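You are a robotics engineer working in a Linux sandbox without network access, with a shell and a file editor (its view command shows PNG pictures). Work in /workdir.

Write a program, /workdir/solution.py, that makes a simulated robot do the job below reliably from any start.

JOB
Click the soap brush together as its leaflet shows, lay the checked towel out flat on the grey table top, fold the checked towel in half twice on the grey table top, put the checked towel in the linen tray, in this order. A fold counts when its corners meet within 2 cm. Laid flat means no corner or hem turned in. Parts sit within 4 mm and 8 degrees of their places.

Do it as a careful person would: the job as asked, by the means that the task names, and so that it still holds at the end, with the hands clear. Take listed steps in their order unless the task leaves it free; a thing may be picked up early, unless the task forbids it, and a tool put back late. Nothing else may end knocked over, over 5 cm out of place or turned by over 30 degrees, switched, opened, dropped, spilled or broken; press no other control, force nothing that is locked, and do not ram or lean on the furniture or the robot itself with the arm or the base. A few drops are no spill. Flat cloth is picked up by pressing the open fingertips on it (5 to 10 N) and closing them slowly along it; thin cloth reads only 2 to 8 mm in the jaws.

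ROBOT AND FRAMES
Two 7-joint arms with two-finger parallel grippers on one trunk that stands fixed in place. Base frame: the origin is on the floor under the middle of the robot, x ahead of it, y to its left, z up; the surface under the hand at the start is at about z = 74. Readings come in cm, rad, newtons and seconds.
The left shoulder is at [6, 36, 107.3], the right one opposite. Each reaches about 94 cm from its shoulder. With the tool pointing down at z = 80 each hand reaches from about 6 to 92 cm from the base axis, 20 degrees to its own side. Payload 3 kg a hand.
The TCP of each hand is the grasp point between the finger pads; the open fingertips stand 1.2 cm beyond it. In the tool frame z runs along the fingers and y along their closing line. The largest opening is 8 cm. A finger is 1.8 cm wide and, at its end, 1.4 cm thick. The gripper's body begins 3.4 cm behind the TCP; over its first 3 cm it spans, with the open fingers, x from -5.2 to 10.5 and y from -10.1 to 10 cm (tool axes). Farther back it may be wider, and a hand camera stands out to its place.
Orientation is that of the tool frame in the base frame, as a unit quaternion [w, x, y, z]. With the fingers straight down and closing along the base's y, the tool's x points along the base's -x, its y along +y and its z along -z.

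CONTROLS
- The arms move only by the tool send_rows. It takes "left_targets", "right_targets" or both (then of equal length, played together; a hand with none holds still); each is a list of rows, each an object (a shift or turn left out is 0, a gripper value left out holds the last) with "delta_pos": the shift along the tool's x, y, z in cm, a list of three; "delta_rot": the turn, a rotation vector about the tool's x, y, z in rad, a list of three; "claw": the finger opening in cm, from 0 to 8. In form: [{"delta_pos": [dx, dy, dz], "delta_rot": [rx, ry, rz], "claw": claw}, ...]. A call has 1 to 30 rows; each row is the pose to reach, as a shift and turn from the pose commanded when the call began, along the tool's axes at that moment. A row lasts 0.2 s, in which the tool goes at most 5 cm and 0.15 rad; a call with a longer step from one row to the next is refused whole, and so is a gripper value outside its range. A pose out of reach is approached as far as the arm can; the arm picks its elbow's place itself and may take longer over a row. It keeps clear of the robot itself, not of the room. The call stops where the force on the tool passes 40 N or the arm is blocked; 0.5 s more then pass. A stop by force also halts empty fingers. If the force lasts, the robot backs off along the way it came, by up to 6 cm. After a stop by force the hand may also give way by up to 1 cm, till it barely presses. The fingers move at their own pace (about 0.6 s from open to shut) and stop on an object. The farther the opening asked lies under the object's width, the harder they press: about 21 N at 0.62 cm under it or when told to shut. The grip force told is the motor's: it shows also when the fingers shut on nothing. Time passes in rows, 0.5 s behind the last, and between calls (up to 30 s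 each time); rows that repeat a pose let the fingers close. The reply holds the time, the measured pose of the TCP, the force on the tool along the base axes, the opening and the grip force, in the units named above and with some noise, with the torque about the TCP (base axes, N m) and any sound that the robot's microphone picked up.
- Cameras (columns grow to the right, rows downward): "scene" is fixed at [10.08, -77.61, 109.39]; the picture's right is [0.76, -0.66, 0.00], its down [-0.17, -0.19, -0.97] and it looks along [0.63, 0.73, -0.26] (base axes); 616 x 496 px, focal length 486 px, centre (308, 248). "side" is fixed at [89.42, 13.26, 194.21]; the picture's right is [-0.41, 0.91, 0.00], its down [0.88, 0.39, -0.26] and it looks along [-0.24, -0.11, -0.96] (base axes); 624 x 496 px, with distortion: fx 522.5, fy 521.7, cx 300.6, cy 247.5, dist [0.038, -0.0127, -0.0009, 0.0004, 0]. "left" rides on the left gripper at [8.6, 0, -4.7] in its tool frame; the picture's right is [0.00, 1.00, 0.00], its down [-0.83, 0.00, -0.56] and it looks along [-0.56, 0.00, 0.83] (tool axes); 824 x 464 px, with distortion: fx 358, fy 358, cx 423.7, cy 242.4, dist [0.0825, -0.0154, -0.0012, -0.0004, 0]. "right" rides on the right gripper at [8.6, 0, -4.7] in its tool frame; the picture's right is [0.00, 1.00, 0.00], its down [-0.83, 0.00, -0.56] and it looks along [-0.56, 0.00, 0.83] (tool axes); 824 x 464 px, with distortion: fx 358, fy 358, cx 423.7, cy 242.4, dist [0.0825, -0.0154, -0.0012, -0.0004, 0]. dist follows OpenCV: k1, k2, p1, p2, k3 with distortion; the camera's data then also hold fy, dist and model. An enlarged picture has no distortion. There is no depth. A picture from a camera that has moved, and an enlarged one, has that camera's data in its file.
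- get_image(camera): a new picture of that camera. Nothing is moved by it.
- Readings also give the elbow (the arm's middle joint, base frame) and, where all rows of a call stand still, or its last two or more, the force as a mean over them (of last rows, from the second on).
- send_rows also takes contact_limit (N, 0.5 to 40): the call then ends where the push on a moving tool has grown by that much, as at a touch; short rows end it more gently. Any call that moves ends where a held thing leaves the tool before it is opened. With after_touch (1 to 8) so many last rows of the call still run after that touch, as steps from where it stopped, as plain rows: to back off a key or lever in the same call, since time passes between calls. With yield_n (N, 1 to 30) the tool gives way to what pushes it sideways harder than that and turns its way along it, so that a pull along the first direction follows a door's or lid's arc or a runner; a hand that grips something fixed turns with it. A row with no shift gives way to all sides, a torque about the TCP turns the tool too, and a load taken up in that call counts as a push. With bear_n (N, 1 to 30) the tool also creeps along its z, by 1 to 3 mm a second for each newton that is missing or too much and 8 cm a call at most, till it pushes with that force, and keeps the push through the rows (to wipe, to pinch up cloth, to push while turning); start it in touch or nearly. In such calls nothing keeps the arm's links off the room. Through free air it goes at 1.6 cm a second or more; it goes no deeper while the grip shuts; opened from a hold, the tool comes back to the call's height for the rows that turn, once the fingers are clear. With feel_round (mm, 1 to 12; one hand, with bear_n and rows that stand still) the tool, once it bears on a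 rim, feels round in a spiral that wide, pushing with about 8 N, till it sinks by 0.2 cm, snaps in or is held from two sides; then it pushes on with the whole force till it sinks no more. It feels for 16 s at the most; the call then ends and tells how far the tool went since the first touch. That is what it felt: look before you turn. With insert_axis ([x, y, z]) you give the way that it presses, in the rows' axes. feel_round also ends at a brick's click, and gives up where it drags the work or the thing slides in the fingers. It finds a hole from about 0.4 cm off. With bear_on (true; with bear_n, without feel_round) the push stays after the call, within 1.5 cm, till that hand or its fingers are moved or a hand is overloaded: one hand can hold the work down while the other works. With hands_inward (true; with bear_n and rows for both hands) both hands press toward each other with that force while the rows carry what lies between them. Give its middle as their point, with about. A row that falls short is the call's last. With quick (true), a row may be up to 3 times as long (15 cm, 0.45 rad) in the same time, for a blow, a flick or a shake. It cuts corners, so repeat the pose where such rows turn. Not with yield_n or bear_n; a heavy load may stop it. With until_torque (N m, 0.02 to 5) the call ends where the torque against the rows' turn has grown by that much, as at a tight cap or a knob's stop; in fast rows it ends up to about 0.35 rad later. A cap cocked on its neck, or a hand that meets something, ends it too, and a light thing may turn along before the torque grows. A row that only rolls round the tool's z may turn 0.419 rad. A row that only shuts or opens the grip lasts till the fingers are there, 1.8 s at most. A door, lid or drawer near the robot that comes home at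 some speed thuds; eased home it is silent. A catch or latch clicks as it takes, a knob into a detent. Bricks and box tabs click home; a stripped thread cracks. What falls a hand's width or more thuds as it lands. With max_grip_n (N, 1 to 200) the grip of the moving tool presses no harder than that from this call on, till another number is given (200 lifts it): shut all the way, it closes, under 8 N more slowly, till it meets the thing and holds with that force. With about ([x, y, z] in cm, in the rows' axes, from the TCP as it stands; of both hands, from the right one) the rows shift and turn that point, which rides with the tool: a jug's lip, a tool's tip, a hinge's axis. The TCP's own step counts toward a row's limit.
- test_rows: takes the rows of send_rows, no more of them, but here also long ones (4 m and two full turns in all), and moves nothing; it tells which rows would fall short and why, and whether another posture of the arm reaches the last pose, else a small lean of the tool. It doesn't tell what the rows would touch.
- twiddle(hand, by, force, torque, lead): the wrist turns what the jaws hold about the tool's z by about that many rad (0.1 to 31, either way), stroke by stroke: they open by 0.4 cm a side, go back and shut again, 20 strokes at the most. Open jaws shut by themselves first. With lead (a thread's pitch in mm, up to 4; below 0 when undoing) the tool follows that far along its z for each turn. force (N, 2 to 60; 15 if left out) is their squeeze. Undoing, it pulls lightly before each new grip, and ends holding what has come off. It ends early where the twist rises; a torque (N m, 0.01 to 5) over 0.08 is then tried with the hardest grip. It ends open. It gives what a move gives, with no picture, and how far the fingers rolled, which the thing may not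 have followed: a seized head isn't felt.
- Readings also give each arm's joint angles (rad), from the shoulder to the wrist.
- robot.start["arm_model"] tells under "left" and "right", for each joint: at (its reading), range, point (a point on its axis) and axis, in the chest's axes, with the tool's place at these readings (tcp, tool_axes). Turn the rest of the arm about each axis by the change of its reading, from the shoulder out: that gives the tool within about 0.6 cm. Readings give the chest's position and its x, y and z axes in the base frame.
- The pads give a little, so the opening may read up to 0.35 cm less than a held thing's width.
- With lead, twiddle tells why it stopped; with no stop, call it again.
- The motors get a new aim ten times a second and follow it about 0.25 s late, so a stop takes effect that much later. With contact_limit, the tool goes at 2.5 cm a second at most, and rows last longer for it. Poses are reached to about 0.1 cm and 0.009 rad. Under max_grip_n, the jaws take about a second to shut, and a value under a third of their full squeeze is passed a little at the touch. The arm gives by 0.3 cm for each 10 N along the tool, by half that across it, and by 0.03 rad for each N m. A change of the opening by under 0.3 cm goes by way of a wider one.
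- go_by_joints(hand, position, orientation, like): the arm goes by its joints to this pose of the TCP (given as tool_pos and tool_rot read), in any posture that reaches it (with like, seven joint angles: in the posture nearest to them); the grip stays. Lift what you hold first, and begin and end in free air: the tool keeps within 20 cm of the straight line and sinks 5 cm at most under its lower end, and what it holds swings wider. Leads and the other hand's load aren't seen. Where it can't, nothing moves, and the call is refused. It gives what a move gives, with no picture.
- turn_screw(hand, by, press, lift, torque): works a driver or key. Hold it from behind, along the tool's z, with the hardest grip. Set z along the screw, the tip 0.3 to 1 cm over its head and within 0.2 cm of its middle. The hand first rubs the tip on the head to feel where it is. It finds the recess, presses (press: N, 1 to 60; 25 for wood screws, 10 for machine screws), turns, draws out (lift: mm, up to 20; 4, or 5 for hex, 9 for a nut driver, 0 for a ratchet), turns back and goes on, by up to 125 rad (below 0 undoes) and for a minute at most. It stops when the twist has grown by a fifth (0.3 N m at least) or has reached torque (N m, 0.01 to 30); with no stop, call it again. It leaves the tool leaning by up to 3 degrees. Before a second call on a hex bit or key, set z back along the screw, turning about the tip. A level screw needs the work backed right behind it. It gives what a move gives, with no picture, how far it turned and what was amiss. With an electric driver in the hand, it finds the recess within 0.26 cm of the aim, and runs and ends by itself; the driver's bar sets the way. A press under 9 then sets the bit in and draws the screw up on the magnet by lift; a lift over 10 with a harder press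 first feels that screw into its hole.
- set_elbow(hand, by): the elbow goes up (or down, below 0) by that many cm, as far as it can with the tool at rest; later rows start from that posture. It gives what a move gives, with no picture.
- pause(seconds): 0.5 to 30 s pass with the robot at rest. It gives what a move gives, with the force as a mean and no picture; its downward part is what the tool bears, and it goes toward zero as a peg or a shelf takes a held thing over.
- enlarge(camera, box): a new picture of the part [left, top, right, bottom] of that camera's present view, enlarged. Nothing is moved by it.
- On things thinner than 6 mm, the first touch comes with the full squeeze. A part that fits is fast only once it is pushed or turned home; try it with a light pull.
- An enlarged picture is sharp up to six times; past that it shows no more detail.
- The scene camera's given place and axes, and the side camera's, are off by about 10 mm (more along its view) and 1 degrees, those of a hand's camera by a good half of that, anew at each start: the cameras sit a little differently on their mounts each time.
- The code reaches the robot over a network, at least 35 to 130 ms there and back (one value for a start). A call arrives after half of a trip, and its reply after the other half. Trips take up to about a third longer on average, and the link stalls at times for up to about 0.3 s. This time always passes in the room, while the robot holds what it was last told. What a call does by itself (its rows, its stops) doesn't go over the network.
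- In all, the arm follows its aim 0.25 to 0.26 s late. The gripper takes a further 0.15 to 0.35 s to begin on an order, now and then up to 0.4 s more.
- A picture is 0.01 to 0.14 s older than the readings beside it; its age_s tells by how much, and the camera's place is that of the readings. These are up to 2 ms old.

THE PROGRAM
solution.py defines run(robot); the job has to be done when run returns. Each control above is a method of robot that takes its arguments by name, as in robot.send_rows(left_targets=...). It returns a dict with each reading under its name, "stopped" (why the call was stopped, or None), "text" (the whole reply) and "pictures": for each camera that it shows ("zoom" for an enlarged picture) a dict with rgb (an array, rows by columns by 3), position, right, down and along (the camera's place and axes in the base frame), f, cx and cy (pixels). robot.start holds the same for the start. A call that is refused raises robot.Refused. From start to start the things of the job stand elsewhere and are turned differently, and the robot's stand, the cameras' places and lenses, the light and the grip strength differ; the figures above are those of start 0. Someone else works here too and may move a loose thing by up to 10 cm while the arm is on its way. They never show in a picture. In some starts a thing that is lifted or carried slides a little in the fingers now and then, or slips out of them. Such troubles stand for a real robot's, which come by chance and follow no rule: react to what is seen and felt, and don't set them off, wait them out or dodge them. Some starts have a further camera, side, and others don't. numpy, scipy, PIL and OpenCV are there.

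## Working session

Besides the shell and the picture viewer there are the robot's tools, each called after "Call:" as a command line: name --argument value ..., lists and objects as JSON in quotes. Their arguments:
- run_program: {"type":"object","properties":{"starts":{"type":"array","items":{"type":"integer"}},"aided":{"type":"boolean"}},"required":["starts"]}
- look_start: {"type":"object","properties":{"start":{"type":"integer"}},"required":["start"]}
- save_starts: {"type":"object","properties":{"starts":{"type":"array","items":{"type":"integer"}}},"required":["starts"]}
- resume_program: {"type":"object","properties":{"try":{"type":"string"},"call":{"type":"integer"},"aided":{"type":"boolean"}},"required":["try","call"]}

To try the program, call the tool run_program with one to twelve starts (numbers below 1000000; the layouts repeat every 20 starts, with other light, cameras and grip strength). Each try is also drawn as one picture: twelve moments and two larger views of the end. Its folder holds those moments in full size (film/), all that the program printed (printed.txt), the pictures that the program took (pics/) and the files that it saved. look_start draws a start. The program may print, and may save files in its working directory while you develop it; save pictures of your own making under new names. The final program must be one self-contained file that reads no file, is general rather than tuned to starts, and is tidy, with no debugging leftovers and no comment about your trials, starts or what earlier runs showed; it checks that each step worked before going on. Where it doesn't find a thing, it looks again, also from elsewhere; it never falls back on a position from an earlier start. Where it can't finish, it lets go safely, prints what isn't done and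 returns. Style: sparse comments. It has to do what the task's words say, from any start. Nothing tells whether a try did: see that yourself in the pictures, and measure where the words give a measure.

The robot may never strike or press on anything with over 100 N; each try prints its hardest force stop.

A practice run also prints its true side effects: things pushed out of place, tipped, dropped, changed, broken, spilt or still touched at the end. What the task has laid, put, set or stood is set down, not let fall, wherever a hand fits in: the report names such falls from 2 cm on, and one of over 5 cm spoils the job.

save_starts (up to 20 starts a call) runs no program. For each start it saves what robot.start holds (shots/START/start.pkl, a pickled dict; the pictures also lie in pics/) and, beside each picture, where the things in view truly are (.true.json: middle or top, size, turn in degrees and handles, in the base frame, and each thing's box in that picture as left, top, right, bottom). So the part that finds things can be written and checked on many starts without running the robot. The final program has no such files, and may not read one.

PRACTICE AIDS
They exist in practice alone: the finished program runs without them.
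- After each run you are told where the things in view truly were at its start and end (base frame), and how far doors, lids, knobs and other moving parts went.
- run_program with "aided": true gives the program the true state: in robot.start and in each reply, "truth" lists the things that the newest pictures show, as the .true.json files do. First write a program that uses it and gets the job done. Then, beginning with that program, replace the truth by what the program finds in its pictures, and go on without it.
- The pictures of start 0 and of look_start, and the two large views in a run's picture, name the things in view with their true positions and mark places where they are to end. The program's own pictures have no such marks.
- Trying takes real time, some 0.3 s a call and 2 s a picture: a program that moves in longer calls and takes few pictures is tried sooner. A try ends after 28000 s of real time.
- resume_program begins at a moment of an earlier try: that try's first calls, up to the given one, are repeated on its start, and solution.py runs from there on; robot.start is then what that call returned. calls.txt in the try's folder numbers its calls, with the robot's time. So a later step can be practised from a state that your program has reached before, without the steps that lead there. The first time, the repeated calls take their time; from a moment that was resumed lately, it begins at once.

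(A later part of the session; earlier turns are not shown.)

Call:
run_program --starts '[100,101,102,103,104,105,106,107,108,109,110,111]' --aided true

```text
start 100: the program ran to its end; ended at 1129 s after 490 calls; force stops 1, the hardest at 40 N; side effects: none; picture: runs/151_start100/film.png
truly, at the start (base frame, cm): brush dish middle [67.5, 29.7, 75.0], turned 58.0 degrees; bristle head middle [55.7, 48.4, 76.1], turned 150.0 degrees; brush seal middle [65.6, 45.6, 74.9], turned -81.0 degrees; soap chamber middle [46.5, 46.3, 76.2], turned 35.0 degrees; push top middle [47.4, 16.8, 74.9], turned 119.0 degrees; checked towel middle [63.9, 3.9, 75.8], its own corners [[53.0, 9.6, 74.1], [64.1, 10.3, 74.2], [66.4, 9.8, 74.1], [68.1, -10.3, 74.1]], 23% lying open; grey table top top [72.7, 5.2, 74.0], turned -90.0 degrees; linen tray top [72.1, -29.3, 74.6], turned -92.0 degrees; ring rest middle [65.6, 45.6, 74.3], turned -81.0 degrees; linen tray middle [72.1, -29.3, 75.4], turned -92.0 degrees
truly, at the end (base frame, cm): brush dish middle [56.1, 48.0, 75.0], turned 58.0 degrees; bristle head middle [56.0, 48.0, 76.9], turned 148.0 degrees; brush seal middle [56.0, 48.0, 77.9], turned -84.0 degrees; soap chamber middle [56.0, 48.0, 80.4], turned 34.0 degrees; push top middle [56.0, 48.0, 82.9], turned 119.0 degrees; checked towel middle [54.6, 10.2, 72.8], its own corners [[77.7, 22.6, 74.1], [72.8, -7.3, 74.1], [39.5, -2.8, 61.2], [38.4, 28.1, 67.7]], 75% lying open; grey table top top [72.7, 5.2, 74.0], turned -90.0 degrees; linen tray top [72.1, -29.3, 74.6], turned -92.0 degrees; ring rest middle [65.6, 45.5, 74.3], turned -81.0 degrees

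start 101: the program ran to its end; ended at 1157 s after 519 calls; force stops 0; side effects: none; picture: runs/151_start101/film.png
truly, at the start (base frame, cm): brush dish middle [69.2, 8.1, 75.0], turned 172.0 degrees; bristle head middle [53.7, 17.1, 76.1], turned 58.0 degrees; brush seal middle [66.5, 25.2, 74.9], turned -61.0 degrees; soap chamber middle [55.9, 32.3, 76.2], turned 100.0 degrees; push top middle [77.5, 17.3, 74.9], turned -159.0 degrees; checked towel middle [64.1, -15.6, 75.9], its own corners [[57.5, -6.3, 74.1], [67.0, -11.5, 74.1], [70.7, -12.6, 74.1], [56.0, -28.1, 74.1]], 22% lying open; grey table top top [77.7, -9.8, 74.0], turned -90.0 degrees; linen tray top [71.9, -42.3, 74.6], turned -99.0 degrees; ring rest middle [66.5, 25.2, 74.3], turned -61.0 degrees; linen tray middle [71.9, -42.3, 75.4], turned -99.0 degrees
truly, at the end (base frame, cm): brush dish middle [65.6, 33.2, 75.0], turned 175.0 degrees; bristle head middle [65.7, 33.0, 76.9], turned 62.0 degrees; brush seal middle [65.7, 33.0, 77.9], turned -57.0 degrees; soap chamber middle [65.7, 33.0, 80.4], turned 102.0 degrees; push top middle [65.7, 33.0, 82.9], turned -169.0 degrees; checked towel middle [60.4, -3.2, 74.1], its own corners [[76.0, -23.2, 74.1], [44.1, -26.5, 73.4], [44.6, 12.0, 74.5], [74.3, 17.4, 74.1]], 89% lying open; grey table top top [77.7, -9.8, 74.0], turned -90.0 degrees; linen tray top [71.9, -42.3, 74.6], turned -99.0 degrees; ring rest middle [66.5, 25.1, 74.3], turned -61.0 degrees; soap brush leaflet middle [93.1, 1.0, 87.3], turned -93.0 degrees

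start 102: the program ran to its end; ended at 1177 s after 543 calls; force stops 0; side effects: none; picture: runs/151_start102/film.png
truly, at the start (base frame, cm): brush dish middle [65.2, 19.0, 75.0], turned -92.0 degrees; bristle head middle [49.6, 15.4, 76.1], turned -178.0 degrees; brush seal middle [81.3, 17.8, 74.9], turned -103.0 degrees; soap chamber middle [58.8, 31.2, 76.2], turned 134.0 degrees; push top middle [61.4, 8.7, 74.9], turned -126.0 degrees; checked towel middle [67.7, -12.1, 75.8], its own corners [[58.0, -3.6, 74.1], [68.7, -5.6, 74.1], [69.9, -6.7, 74.2], [68.6, -23.1, 74.1]], 24% lying open; grey table top top [77.8, -9.8, 74.0], turned -90.0 degrees; linen tray top [72.2, -39.8, 74.6], turned -83.0 degrees; linen tray middle [72.2, -39.8, 75.4], turned -83.0 degrees; ring rest middle [81.3, 17.8, 74.3], turned -103.0 degrees; soap brush leaflet middle [96.5, 6.0, 87.3], turned -90.0 degrees
truly, at the end (base frame, cm): brush dish middle [65.5, 33.3, 75.0], turned -88.0 degrees; bristle head middle [65.5, 33.3, 76.9], turned -176.0 degrees; brush seal middle [65.5, 33.3, 77.9], turned -109.0 degrees; soap chamber middle [65.5, 33.3, 80.4], turned 142.0 degrees; push top middle [65.5, 33.3, 82.9], turned 171.0 degrees; checked towel middle [66.2, 0.7, 74.3], its own corners [[47.8, 23.2, 74.2], [76.9, 20.7, 74.6], [83.4, -21.1, 74.1], [53.8, -23.8, 74.1]], 90% lying open; grey table top top [77.8, -9.8, 74.0], turned -90.0 degrees; linen tray top [72.2, -39.8, 74.6], turned -83.0 degrees; ring rest middle [82.6, 18.1, 74.3], turned -103.0 degrees

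start 103: the program ran to its end; ended at 1258 s after 579 calls; force stops 0; side effects: none; picture: runs/151_start103/film.png
truly, at the start (base frame, cm): brush dish middle [68.2, 29.2, 75.0], turned 172.0 degrees; bristle head middle [59.6, 41.7, 76.1], turned -32.0 degrees; brush seal middle [71.5, 46.1, 74.9], turned -111.0 degrees; soap chamber middle [47.5, 40.1, 76.2], turned -72.0 degrees; push top middle [52.8, 49.6, 74.9], turned -116.0 degrees; checked towel middle [66.0, 1.5, 76.1], its own corners [[64.7, 13.4, 74.1], [71.3, 5.0, 74.1], [73.6, 4.2, 74.1], [61.0, -8.5, 74.1]], 20% lying open; grey table top top [72.7, 5.2, 74.0], turned -90.0 degrees; linen tray top [66.1, -27.4, 74.6], turned -89.0 degrees; ring rest middle [71.5, 46.1, 74.3], turned -111.0 degrees; linen tray middle [66.1, -27.4, 75.4], turned -89.0 degrees
truly, at the end (base frame, cm): brush dish middle [60.4, 48.2, 75.0], turned 167.0 degrees; bristle head middle [60.4, 48.4, 76.9], turned -26.0 degrees; brush seal middle [60.4, 48.5, 77.9], turned -66.0 degrees; soap chamber middle [60.4, 48.4, 80.4], turned -78.0 degrees; push top middle [60.4, 48.4, 82.9], turned -116.0 degrees; checked towel middle [58.8, 11.9, 74.4], its own corners [[72.5, -3.3, 74.1], [43.2, -8.7, 74.1], [43.5, 28.0, 74.1], [71.8, 30.5, 74.1]], 84% lying open; grey table top top [72.7, 5.2, 74.0], turned -90.0 degrees; linen tray top [66.1, -27.4, 74.6], turned -89.0 degrees; ring rest middle [71.5, 46.0, 74.3], turned -111.0 degrees

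start 104: the program ran to its end; ended at 1166 s after 557 calls; force stops 1, the hardest at 40 N; side effects: none; picture: runs/151_start104/film.png
truly, at the start (base frame, cm): brush dish middle [63.4, 21.5, 75.0], turned 88.0 degrees; bristle head middle [53.5, 21.8, 76.1], turned -37.0 degrees; brush seal middle [78.5, 33.5, 74.9], turned -71.0 degrees; soap chamber middle [78.4, 17.1, 76.2], turned 43.0 degrees; push top middle [53.9, 32.2, 74.9], turned -134.0 degrees; checked towel middle [63.7, -10.8, 75.8], its own corners [[57.9, 0.3, 74.1], [67.0, -5.0, 74.1], [70.3, -6.8, 74.5], [52.8, -26.2, 74.3]], 25% lying open; grey table top top [77.8, -4.8, 74.0], turned -90.0 degrees; linen tray top [78.8, -36.9, 74.6], turned -101.0 degrees; linen tray middle [78.8, -36.9, 75.4], turned -101.0 degrees; ring rest middle [78.5, 33.5, 74.3], turned -71.0 degrees
truly, at the end (base frame, cm): brush dish middle [65.0, 37.9, 75.0], turned 89.0 degrees; bristle head middle [65.0, 37.9, 76.9], turned -37.0 degrees; brush seal middle [65.0, 38.0, 77.9], turned -68.0 degrees; soap chamber middle [65.0, 37.9, 80.4], turned 33.0 degrees; push top middle [65.0, 37.9, 82.9], turned -135.0 degrees; checked towel middle [57.5, 2.6, 74.2], its own corners [[51.0, 26.2, 75.3], [51.0, 26.1, 74.1], [49.2, -20.9, 74.7], [49.6, -19.3, 76.4]], 50% lying open; grey table top top [77.8, -4.8, 74.0], turned -90.0 degrees; linen tray top [78.8, -36.9, 74.6], turned -101.0 degrees; ring rest middle [78.4, 33.8, 74.3], turned -74.0 degrees

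start 105: the program ran to its end; ended at 1206 s after 529 calls; force stops 0; side effects: none; picture: runs/151_start105/film.png
truly, at the start (base frame, cm): brush dish middle [61.5, 17.7, 75.0], turned 159.0 degrees; bristle head middle [50.2, 21.5, 76.1], turned 52.0 degrees; brush seal middle [67.0, 28.6, 74.9], turned -81.0 degrees; soap chamber middle [55.0, 32.7, 76.2], turned 15.0 degrees; push top middle [47.0, 30.4, 74.9], turned 92.0 degrees; checked towel middle [62.7, -11.6, 75.9], its own corners [[57.5, -0.4, 74.1], [66.8, -5.5, 74.1], [69.7, -9.0, 75.5], [54.5, -26.4, 74.1]], 26% lying open; grey table top top [67.8, -9.8, 74.0], turned -90.0 degrees; linen tray top [59.5, -42.8, 74.6], turned -85.0 degrees; ring rest middle [67.0, 28.6, 74.3], turned -81.0 degrees; linen tray middle [59.5, -42.8, 75.4], turned -85.0 degrees; soap brush leaflet middle [85.5, 11.1, 87.3], turned -86.0 degrees
truly, at the end (base frame, cm): brush dish middle [55.6, 33.0, 75.0], turned 154.0 degrees; bristle head middle [55.5, 33.2, 76.9], turned 52.0 degrees; brush seal middle [55.5, 33.2, 77.9], turned -105.0 degrees; soap chamber middle [55.5, 33.2, 80.4], turned 42.0 degrees; push top middle [55.5, 33.2, 82.9], turned 92.0 degrees; checked towel middle [51.2, -4.1, 76.4], its own corners [[54.8, -14.9, 74.7], [55.8, 1.9, 74.1], [46.9, 3.3, 76.7], [57.4, -6.6, 75.2]], 16% lying open; grey table top top [67.8, -9.8, 74.0], turned -90.0 degrees; linen tray top [59.5, -42.8, 74.6], turned -85.0 degrees; ring rest middle [67.1, 28.4, 74.3], turned -81.0 degrees; soap brush leaflet middle [85.5, 11.1, 87.3], turned -86.0 degrees
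truly, parts that move: door lever turns from 0 (shut) to 40 (open) degrees: -0 at the start, -0 to -0 on the way, -0 at the end

start 106: the program ran to its end; ended at 1314 s after 592 calls; force stops 0; side effects: none; picture: runs/151_start106/film.png
truly, at the start (base frame, cm): brush dish middle [84.9, 29.7, 75.0], turned -11.0 degrees; bristle head middle [71.8, 30.4, 76.1], turned 73.0 degrees; brush seal middle [79.2, 40.6, 74.9], turned -115.0 degrees; soap chamber middle [58.2, 37.7, 76.2], turned -156.0 degrees; push top middle [58.7, 20.5, 74.9], turned 173.0 degrees; checked towel middle [70.1, -0.9, 75.8], its own corners [[67.8, 10.9, 74.1], [75.4, 3.2, 74.2], [78.1, 2.9, 74.1], [57.5, -7.1, 74.1]], 23% lying open; grey table top top [82.7, 0.2, 74.0], turned -90.0 degrees; linen tray top [83.0, -31.9, 74.6], turned -93.0 degrees; linen tray middle [83.0, -31.9, 75.4], turned -93.0 degrees; ring rest middle [79.2, 40.6, 74.3], turned -115.0 degrees
truly, at the end (base frame, cm): brush dish middle [70.4, 43.4, 75.0], turned -19.0 degrees; bristle head middle [70.5, 43.5, 76.9], turned 73.0 degrees; brush seal middle [70.5, 43.5, 77.9], turned -106.0 degrees; soap chamber middle [70.5, 43.5, 80.4], turned -155.0 degrees; push top middle [70.5, 43.5, 82.9], turned 173.0 degrees; checked towel middle [77.0, 2.7, 74.6], its own corners [[63.7, -4.6, 74.7], [80.3, -19.8, 74.2], [56.1, 12.5, 74.8], [84.9, 27.3, 74.6]], 57% lying open; grey table top top [82.7, 0.2, 74.0], turned -90.0 degrees; linen tray top [83.0, -31.9, 74.6], turned -93.0 degrees; ring rest middle [79.3, 40.6, 74.3], turned -115.0 degrees

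start 107: the program ran to its end; ended at 1246 s after 561 calls; force stops 2, the hardest at 40 N; side effects: none; picture: runs/151_start107/film.png
truly, at the start (base frame, cm): brush dish middle [74.1, 18.9, 75.0], turned -115.0 degrees; bristle head middle [67.2, 31.6, 76.1], turned 54.0 degrees; brush seal middle [69.2, 41.2, 74.9], turned -70.0 degrees; soap chamber middle [56.0, 25.5, 76.2], turned 154.0 degrees; push top middle [46.1, 40.2, 74.9], turned -130.0 degrees; checked towel middle [67.2, -0.8, 75.9], its own corners [[64.6, 11.1, 74.1], [71.6, 3.0, 74.2], [73.4, 2.3, 74.1], [58.5, -7.0, 74.1]], 21% lying open; grey table top top [72.7, 0.2, 74.0], turned -90.0 degrees; linen tray top [62.2, -29.9, 74.6], turned -85.0 degrees; linen tray middle [62.2, -29.9, 75.4], turned -85.0 degrees; ring rest middle [69.2, 41.2, 74.3], turned -70.0 degrees
truly, at the end (base frame, cm): brush dish middle [59.2, 43.2, 75.0], turned -109.0 degrees; bristle head middle [59.2, 43.4, 76.9], turned 63.0 degrees; brush seal middle [59.3, 43.3, 77.9], turned -77.0 degrees; soap chamber middle [59.2, 43.4, 80.4], turned 153.0 degrees; push top middle [59.2, 43.4, 82.9], turned -131.0 degrees; checked towel middle [59.4, 7.7, 74.2], its own corners [[43.6, -16.8, 74.1], [76.2, -13.6, 74.1], [75.6, 31.8, 75.2], [45.2, 29.3, 75.4]], 96% lying open; grey table top top [72.7, 0.2, 74.0], turned -90.0 degrees; linen tray top [62.3, -30.0, 74.6], turned -84.0 degrees; ring rest middle [69.2, 41.2, 74.3], turned -70.0 degrees

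start 108: the program ran to its end; ended at 1121 s after 517 calls; force stops 1, the hardest at 43 N; side effects: none; picture: runs/151_start108/film.png
truly, at the start (base frame, cm): brush dish middle [65.0, 16.3, 75.0], turned -173.0 degrees; bristle head middle [55.5, 31.2, 76.1], turned 173.0 degrees; brush seal middle [83.1, 36.9, 74.9], turned -96.0 degrees; soap chamber middle [71.4, 28.0, 76.2], turned -146.0 degrees; push top middle [53.7, 21.4, 74.9], turned -106.0 degrees; checked towel middle [58.3, -7.6, 75.9], its own corners [[54.9, 4.6, 74.1], [62.6, -3.0, 74.1], [63.2, -3.9, 76.8], [49.6, -16.5, 74.1]], 24% lying open; grey table top top [72.7, -4.8, 74.0], turned -90.0 degrees; linen tray top [64.3, -34.9, 74.6], turned -82.0 degrees; linen tray middle [64.3, -34.9, 75.4], turned -82.0 degrees
truly, at the end (base frame, cm): brush dish middle [59.3, 38.3, 75.0], turned -171.0 degrees; bristle head middle [59.3, 38.3, 76.9], turned 176.0 degrees; brush seal middle [59.3, 38.3, 77.9], turned -3.0 degrees; soap chamber middle [59.3, 38.3, 80.4], turned -155.0 degrees; push top middle [59.3, 38.3, 82.9], turned -102.0 degrees; checked towel middle [55.2, 2.0, 74.2], its own corners [[39.3, -22.1, 73.8], [68.1, -18.0, 75.9], [67.4, 25.1, 74.1], [38.5, 23.7, 72.8]], 92% lying open; grey table top top [72.7, -4.8, 74.0], turned -90.0 degrees; linen tray top [64.3, -34.9, 74.6], turned -82.0 degrees
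truly, parts that move: door lever turns from 0 (shut) to 40 (open) degrees: -0 at the start, -0 to -0 on the way, -0 at the end

start 109: the program ran to its end; ended at 1159 s after 525 calls; force stops 1, the hardest at 40 N; side effects: none; picture: runs/151_start109/film.png
truly, at the start (base frame, cm): brush dish middle [69.4, 16.3, 75.0], turned -177.0 degrees; bristle head middle [49.9, 16.4, 76.1], turned -153.0 degrees; brush seal middle [69.3, 36.1, 74.9], turned -78.0 degrees; soap chamber middle [52.7, 44.7, 76.2], turned 112.0 degrees; push top middle [70.3, 43.9, 74.9], turned 4.0 degrees; checked towel middle [61.4, -4.0, 75.8], its own corners [[50.8, 1.8, 74.1], [61.3, 1.5, 74.1], [64.9, 2.1, 74.1], [58.9, -11.8, 76.1]], 23% lying open; grey table top top [72.7, 0.2, 74.0], turned -90.0 degrees; linen tray top [71.8, -31.1, 74.6], turned -83.0 degrees; linen tray middle [71.8, -31.1, 75.4], turned -83.0 degrees; ring rest middle [69.3, 36.1, 74.3], turned -78.0 degrees
truly, at the end (base frame, cm): brush dish middle [59.3, 42.9, 75.0], turned -174.0 degrees; bristle head middle [59.3, 42.7, 76.9], turned -154.0 degrees; brush seal middle [59.3, 42.7, 77.9], turned -82.0 degrees; soap chamber middle [59.3, 42.7, 80.4], turned 112.0 degrees; push top middle [59.3, 42.7, 82.9], turned 4.0 degrees; checked towel middle [57.8, 3.3, 76.0], its own corners [[55.9, 5.4, 75.7], [54.4, -2.3, 76.3], [52.1, -3.9, 74.2], [61.3, 6.8, 74.1]], 19% lying open; grey table top top [72.7, 0.2, 74.0], turned -90.0 degrees; linen tray top [71.8, -31.1, 74.6], turned -83.0 degrees; ring rest middle [69.3, 36.1, 74.3], turned -78.0 degrees

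start 110: the program ran to its end; ended at 1227 s after 540 calls; force stops 5, the hardest at 40 N; side effects: none; picture: runs/151_start110/film.png
truly, at the start (base frame, cm): brush dish middle [52.5, 22.1, 75.0], turned -77.0 degrees; bristle head middle [60.2, 7.0, 76.1], turned -24.0 degrees; brush seal middle [62.1, 33.2, 74.9], turned -78.0 degrees; soap chamber middle [38.2, 12.2, 76.2], turned 28.0 degrees; push top middle [34.7, 24.3, 74.9], turned 58.0 degrees; checked towel middle [55.9, -7.8, 76.0], its own corners [[52.2, 2.9, 74.1], [59.6, -4.4, 74.2], [62.4, -5.7, 74.1], [44.8, -15.4, 74.5]], 21% lying open; grey table top top [62.8, -9.8, 74.0], turned -90.0 degrees; linen tray top [53.2, -42.0, 74.6], turned -87.0 degrees; ring rest middle [62.1, 33.2, 74.3], turned -78.0 degrees; linen tray middle [53.2, -42.0, 75.4], turned -87.0 degrees; soap brush leaflet middle [79.9, 11.9, 87.3], turned -88.0 degrees
truly, at the end (base frame, cm): brush dish middle [50.7, 33.3, 75.0], turned -76.0 degrees; bristle head middle [50.7, 33.1, 76.9], turned -58.0 degrees; brush seal middle [50.7, 33.1, 77.9], turned -77.0 degrees; soap chamber middle [50.7, 33.1, 80.4], turned 29.0 degrees; push top middle [50.7, 33.1, 82.9], turned 58.0 degrees; checked towel middle [41.3, -3.8, 74.2], its own corners [[34.0, -27.8, 74.2], [35.2, -25.8, 74.4], [33.4, 19.9, 74.3], [33.6, 19.8, 74.1]], 51% lying open; grey table top top [62.8, -9.8, 74.0], turned -90.0 degrees; linen tray top [53.4, -43.1, 74.6], turned -89.0 degrees; ring rest middle [62.1, 33.2, 74.3], turned -78.0 degrees
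truly, parts that move: door lever turns from 0 (shut) to 40 (open) degrees: -0 at the start, -0 to -0 on the way, -0 at the end

start 111: the program ran to its end; ended at 1189 s after 531 calls; force stops 1, the hardest at 43 N; side effects: none; picture: runs/151_start111/film.png
truly, at the start (base frame, cm): brush dish middle [62.4, 49.7, 75.0], turned 35.0 degrees; bristle head middle [50.2, 36.5, 76.1], turned -31.0 degrees; brush seal middle [81.9, 43.8, 74.9], turned -75.0 degrees; soap chamber middle [62.7, 23.9, 76.2], turned -55.0 degrees; push top middle [58.0, 32.3, 74.9], turned 65.0 degrees; checked towel middle [64.7, 3.2, 75.9], its own corners [[60.0, 14.9, 74.1], [68.7, 8.9, 74.1], [71.5, 7.3, 74.1], [55.9, -5.2, 74.1]], 22% lying open; grey table top top [77.7, 5.2, 74.0], turned -90.0 degrees; linen tray top [72.5, -24.1, 74.6], turned -93.0 degrees; linen tray middle [72.5, -24.1, 75.4], turned -93.0 degrees; soap brush leaflet middle [96.1, 14.8, 87.3], turned -89.0 degrees; ring rest middle [81.9, 43.8, 74.3], turned -75.0 degrees
truly, at the end (base frame, cm): brush dish middle [65.3, 48.5, 75.0], turned 38.0 degrees; bristle head middle [65.3, 48.7, 76.9], turned -62.0 degrees; brush seal middle [65.2, 48.6, 77.9], turned -71.0 degrees; soap chamber middle [65.3, 48.7, 80.4], turned -54.0 degrees; push top middle [65.3, 48.7, 82.9], turned 65.0 degrees; checked towel middle [62.3, 17.1, 74.3], its own corners [[47.1, 41.1, 74.1], [71.8, 31.4, 74.7], [78.6, 0.5, 75.4], [47.1, 4.3, 74.3]], 79% lying open; grey table top top [77.7, 5.2, 74.0], turned -90.0 degrees; linen tray top [72.5, -24.1, 74.6], turned -93.0 degrees
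```

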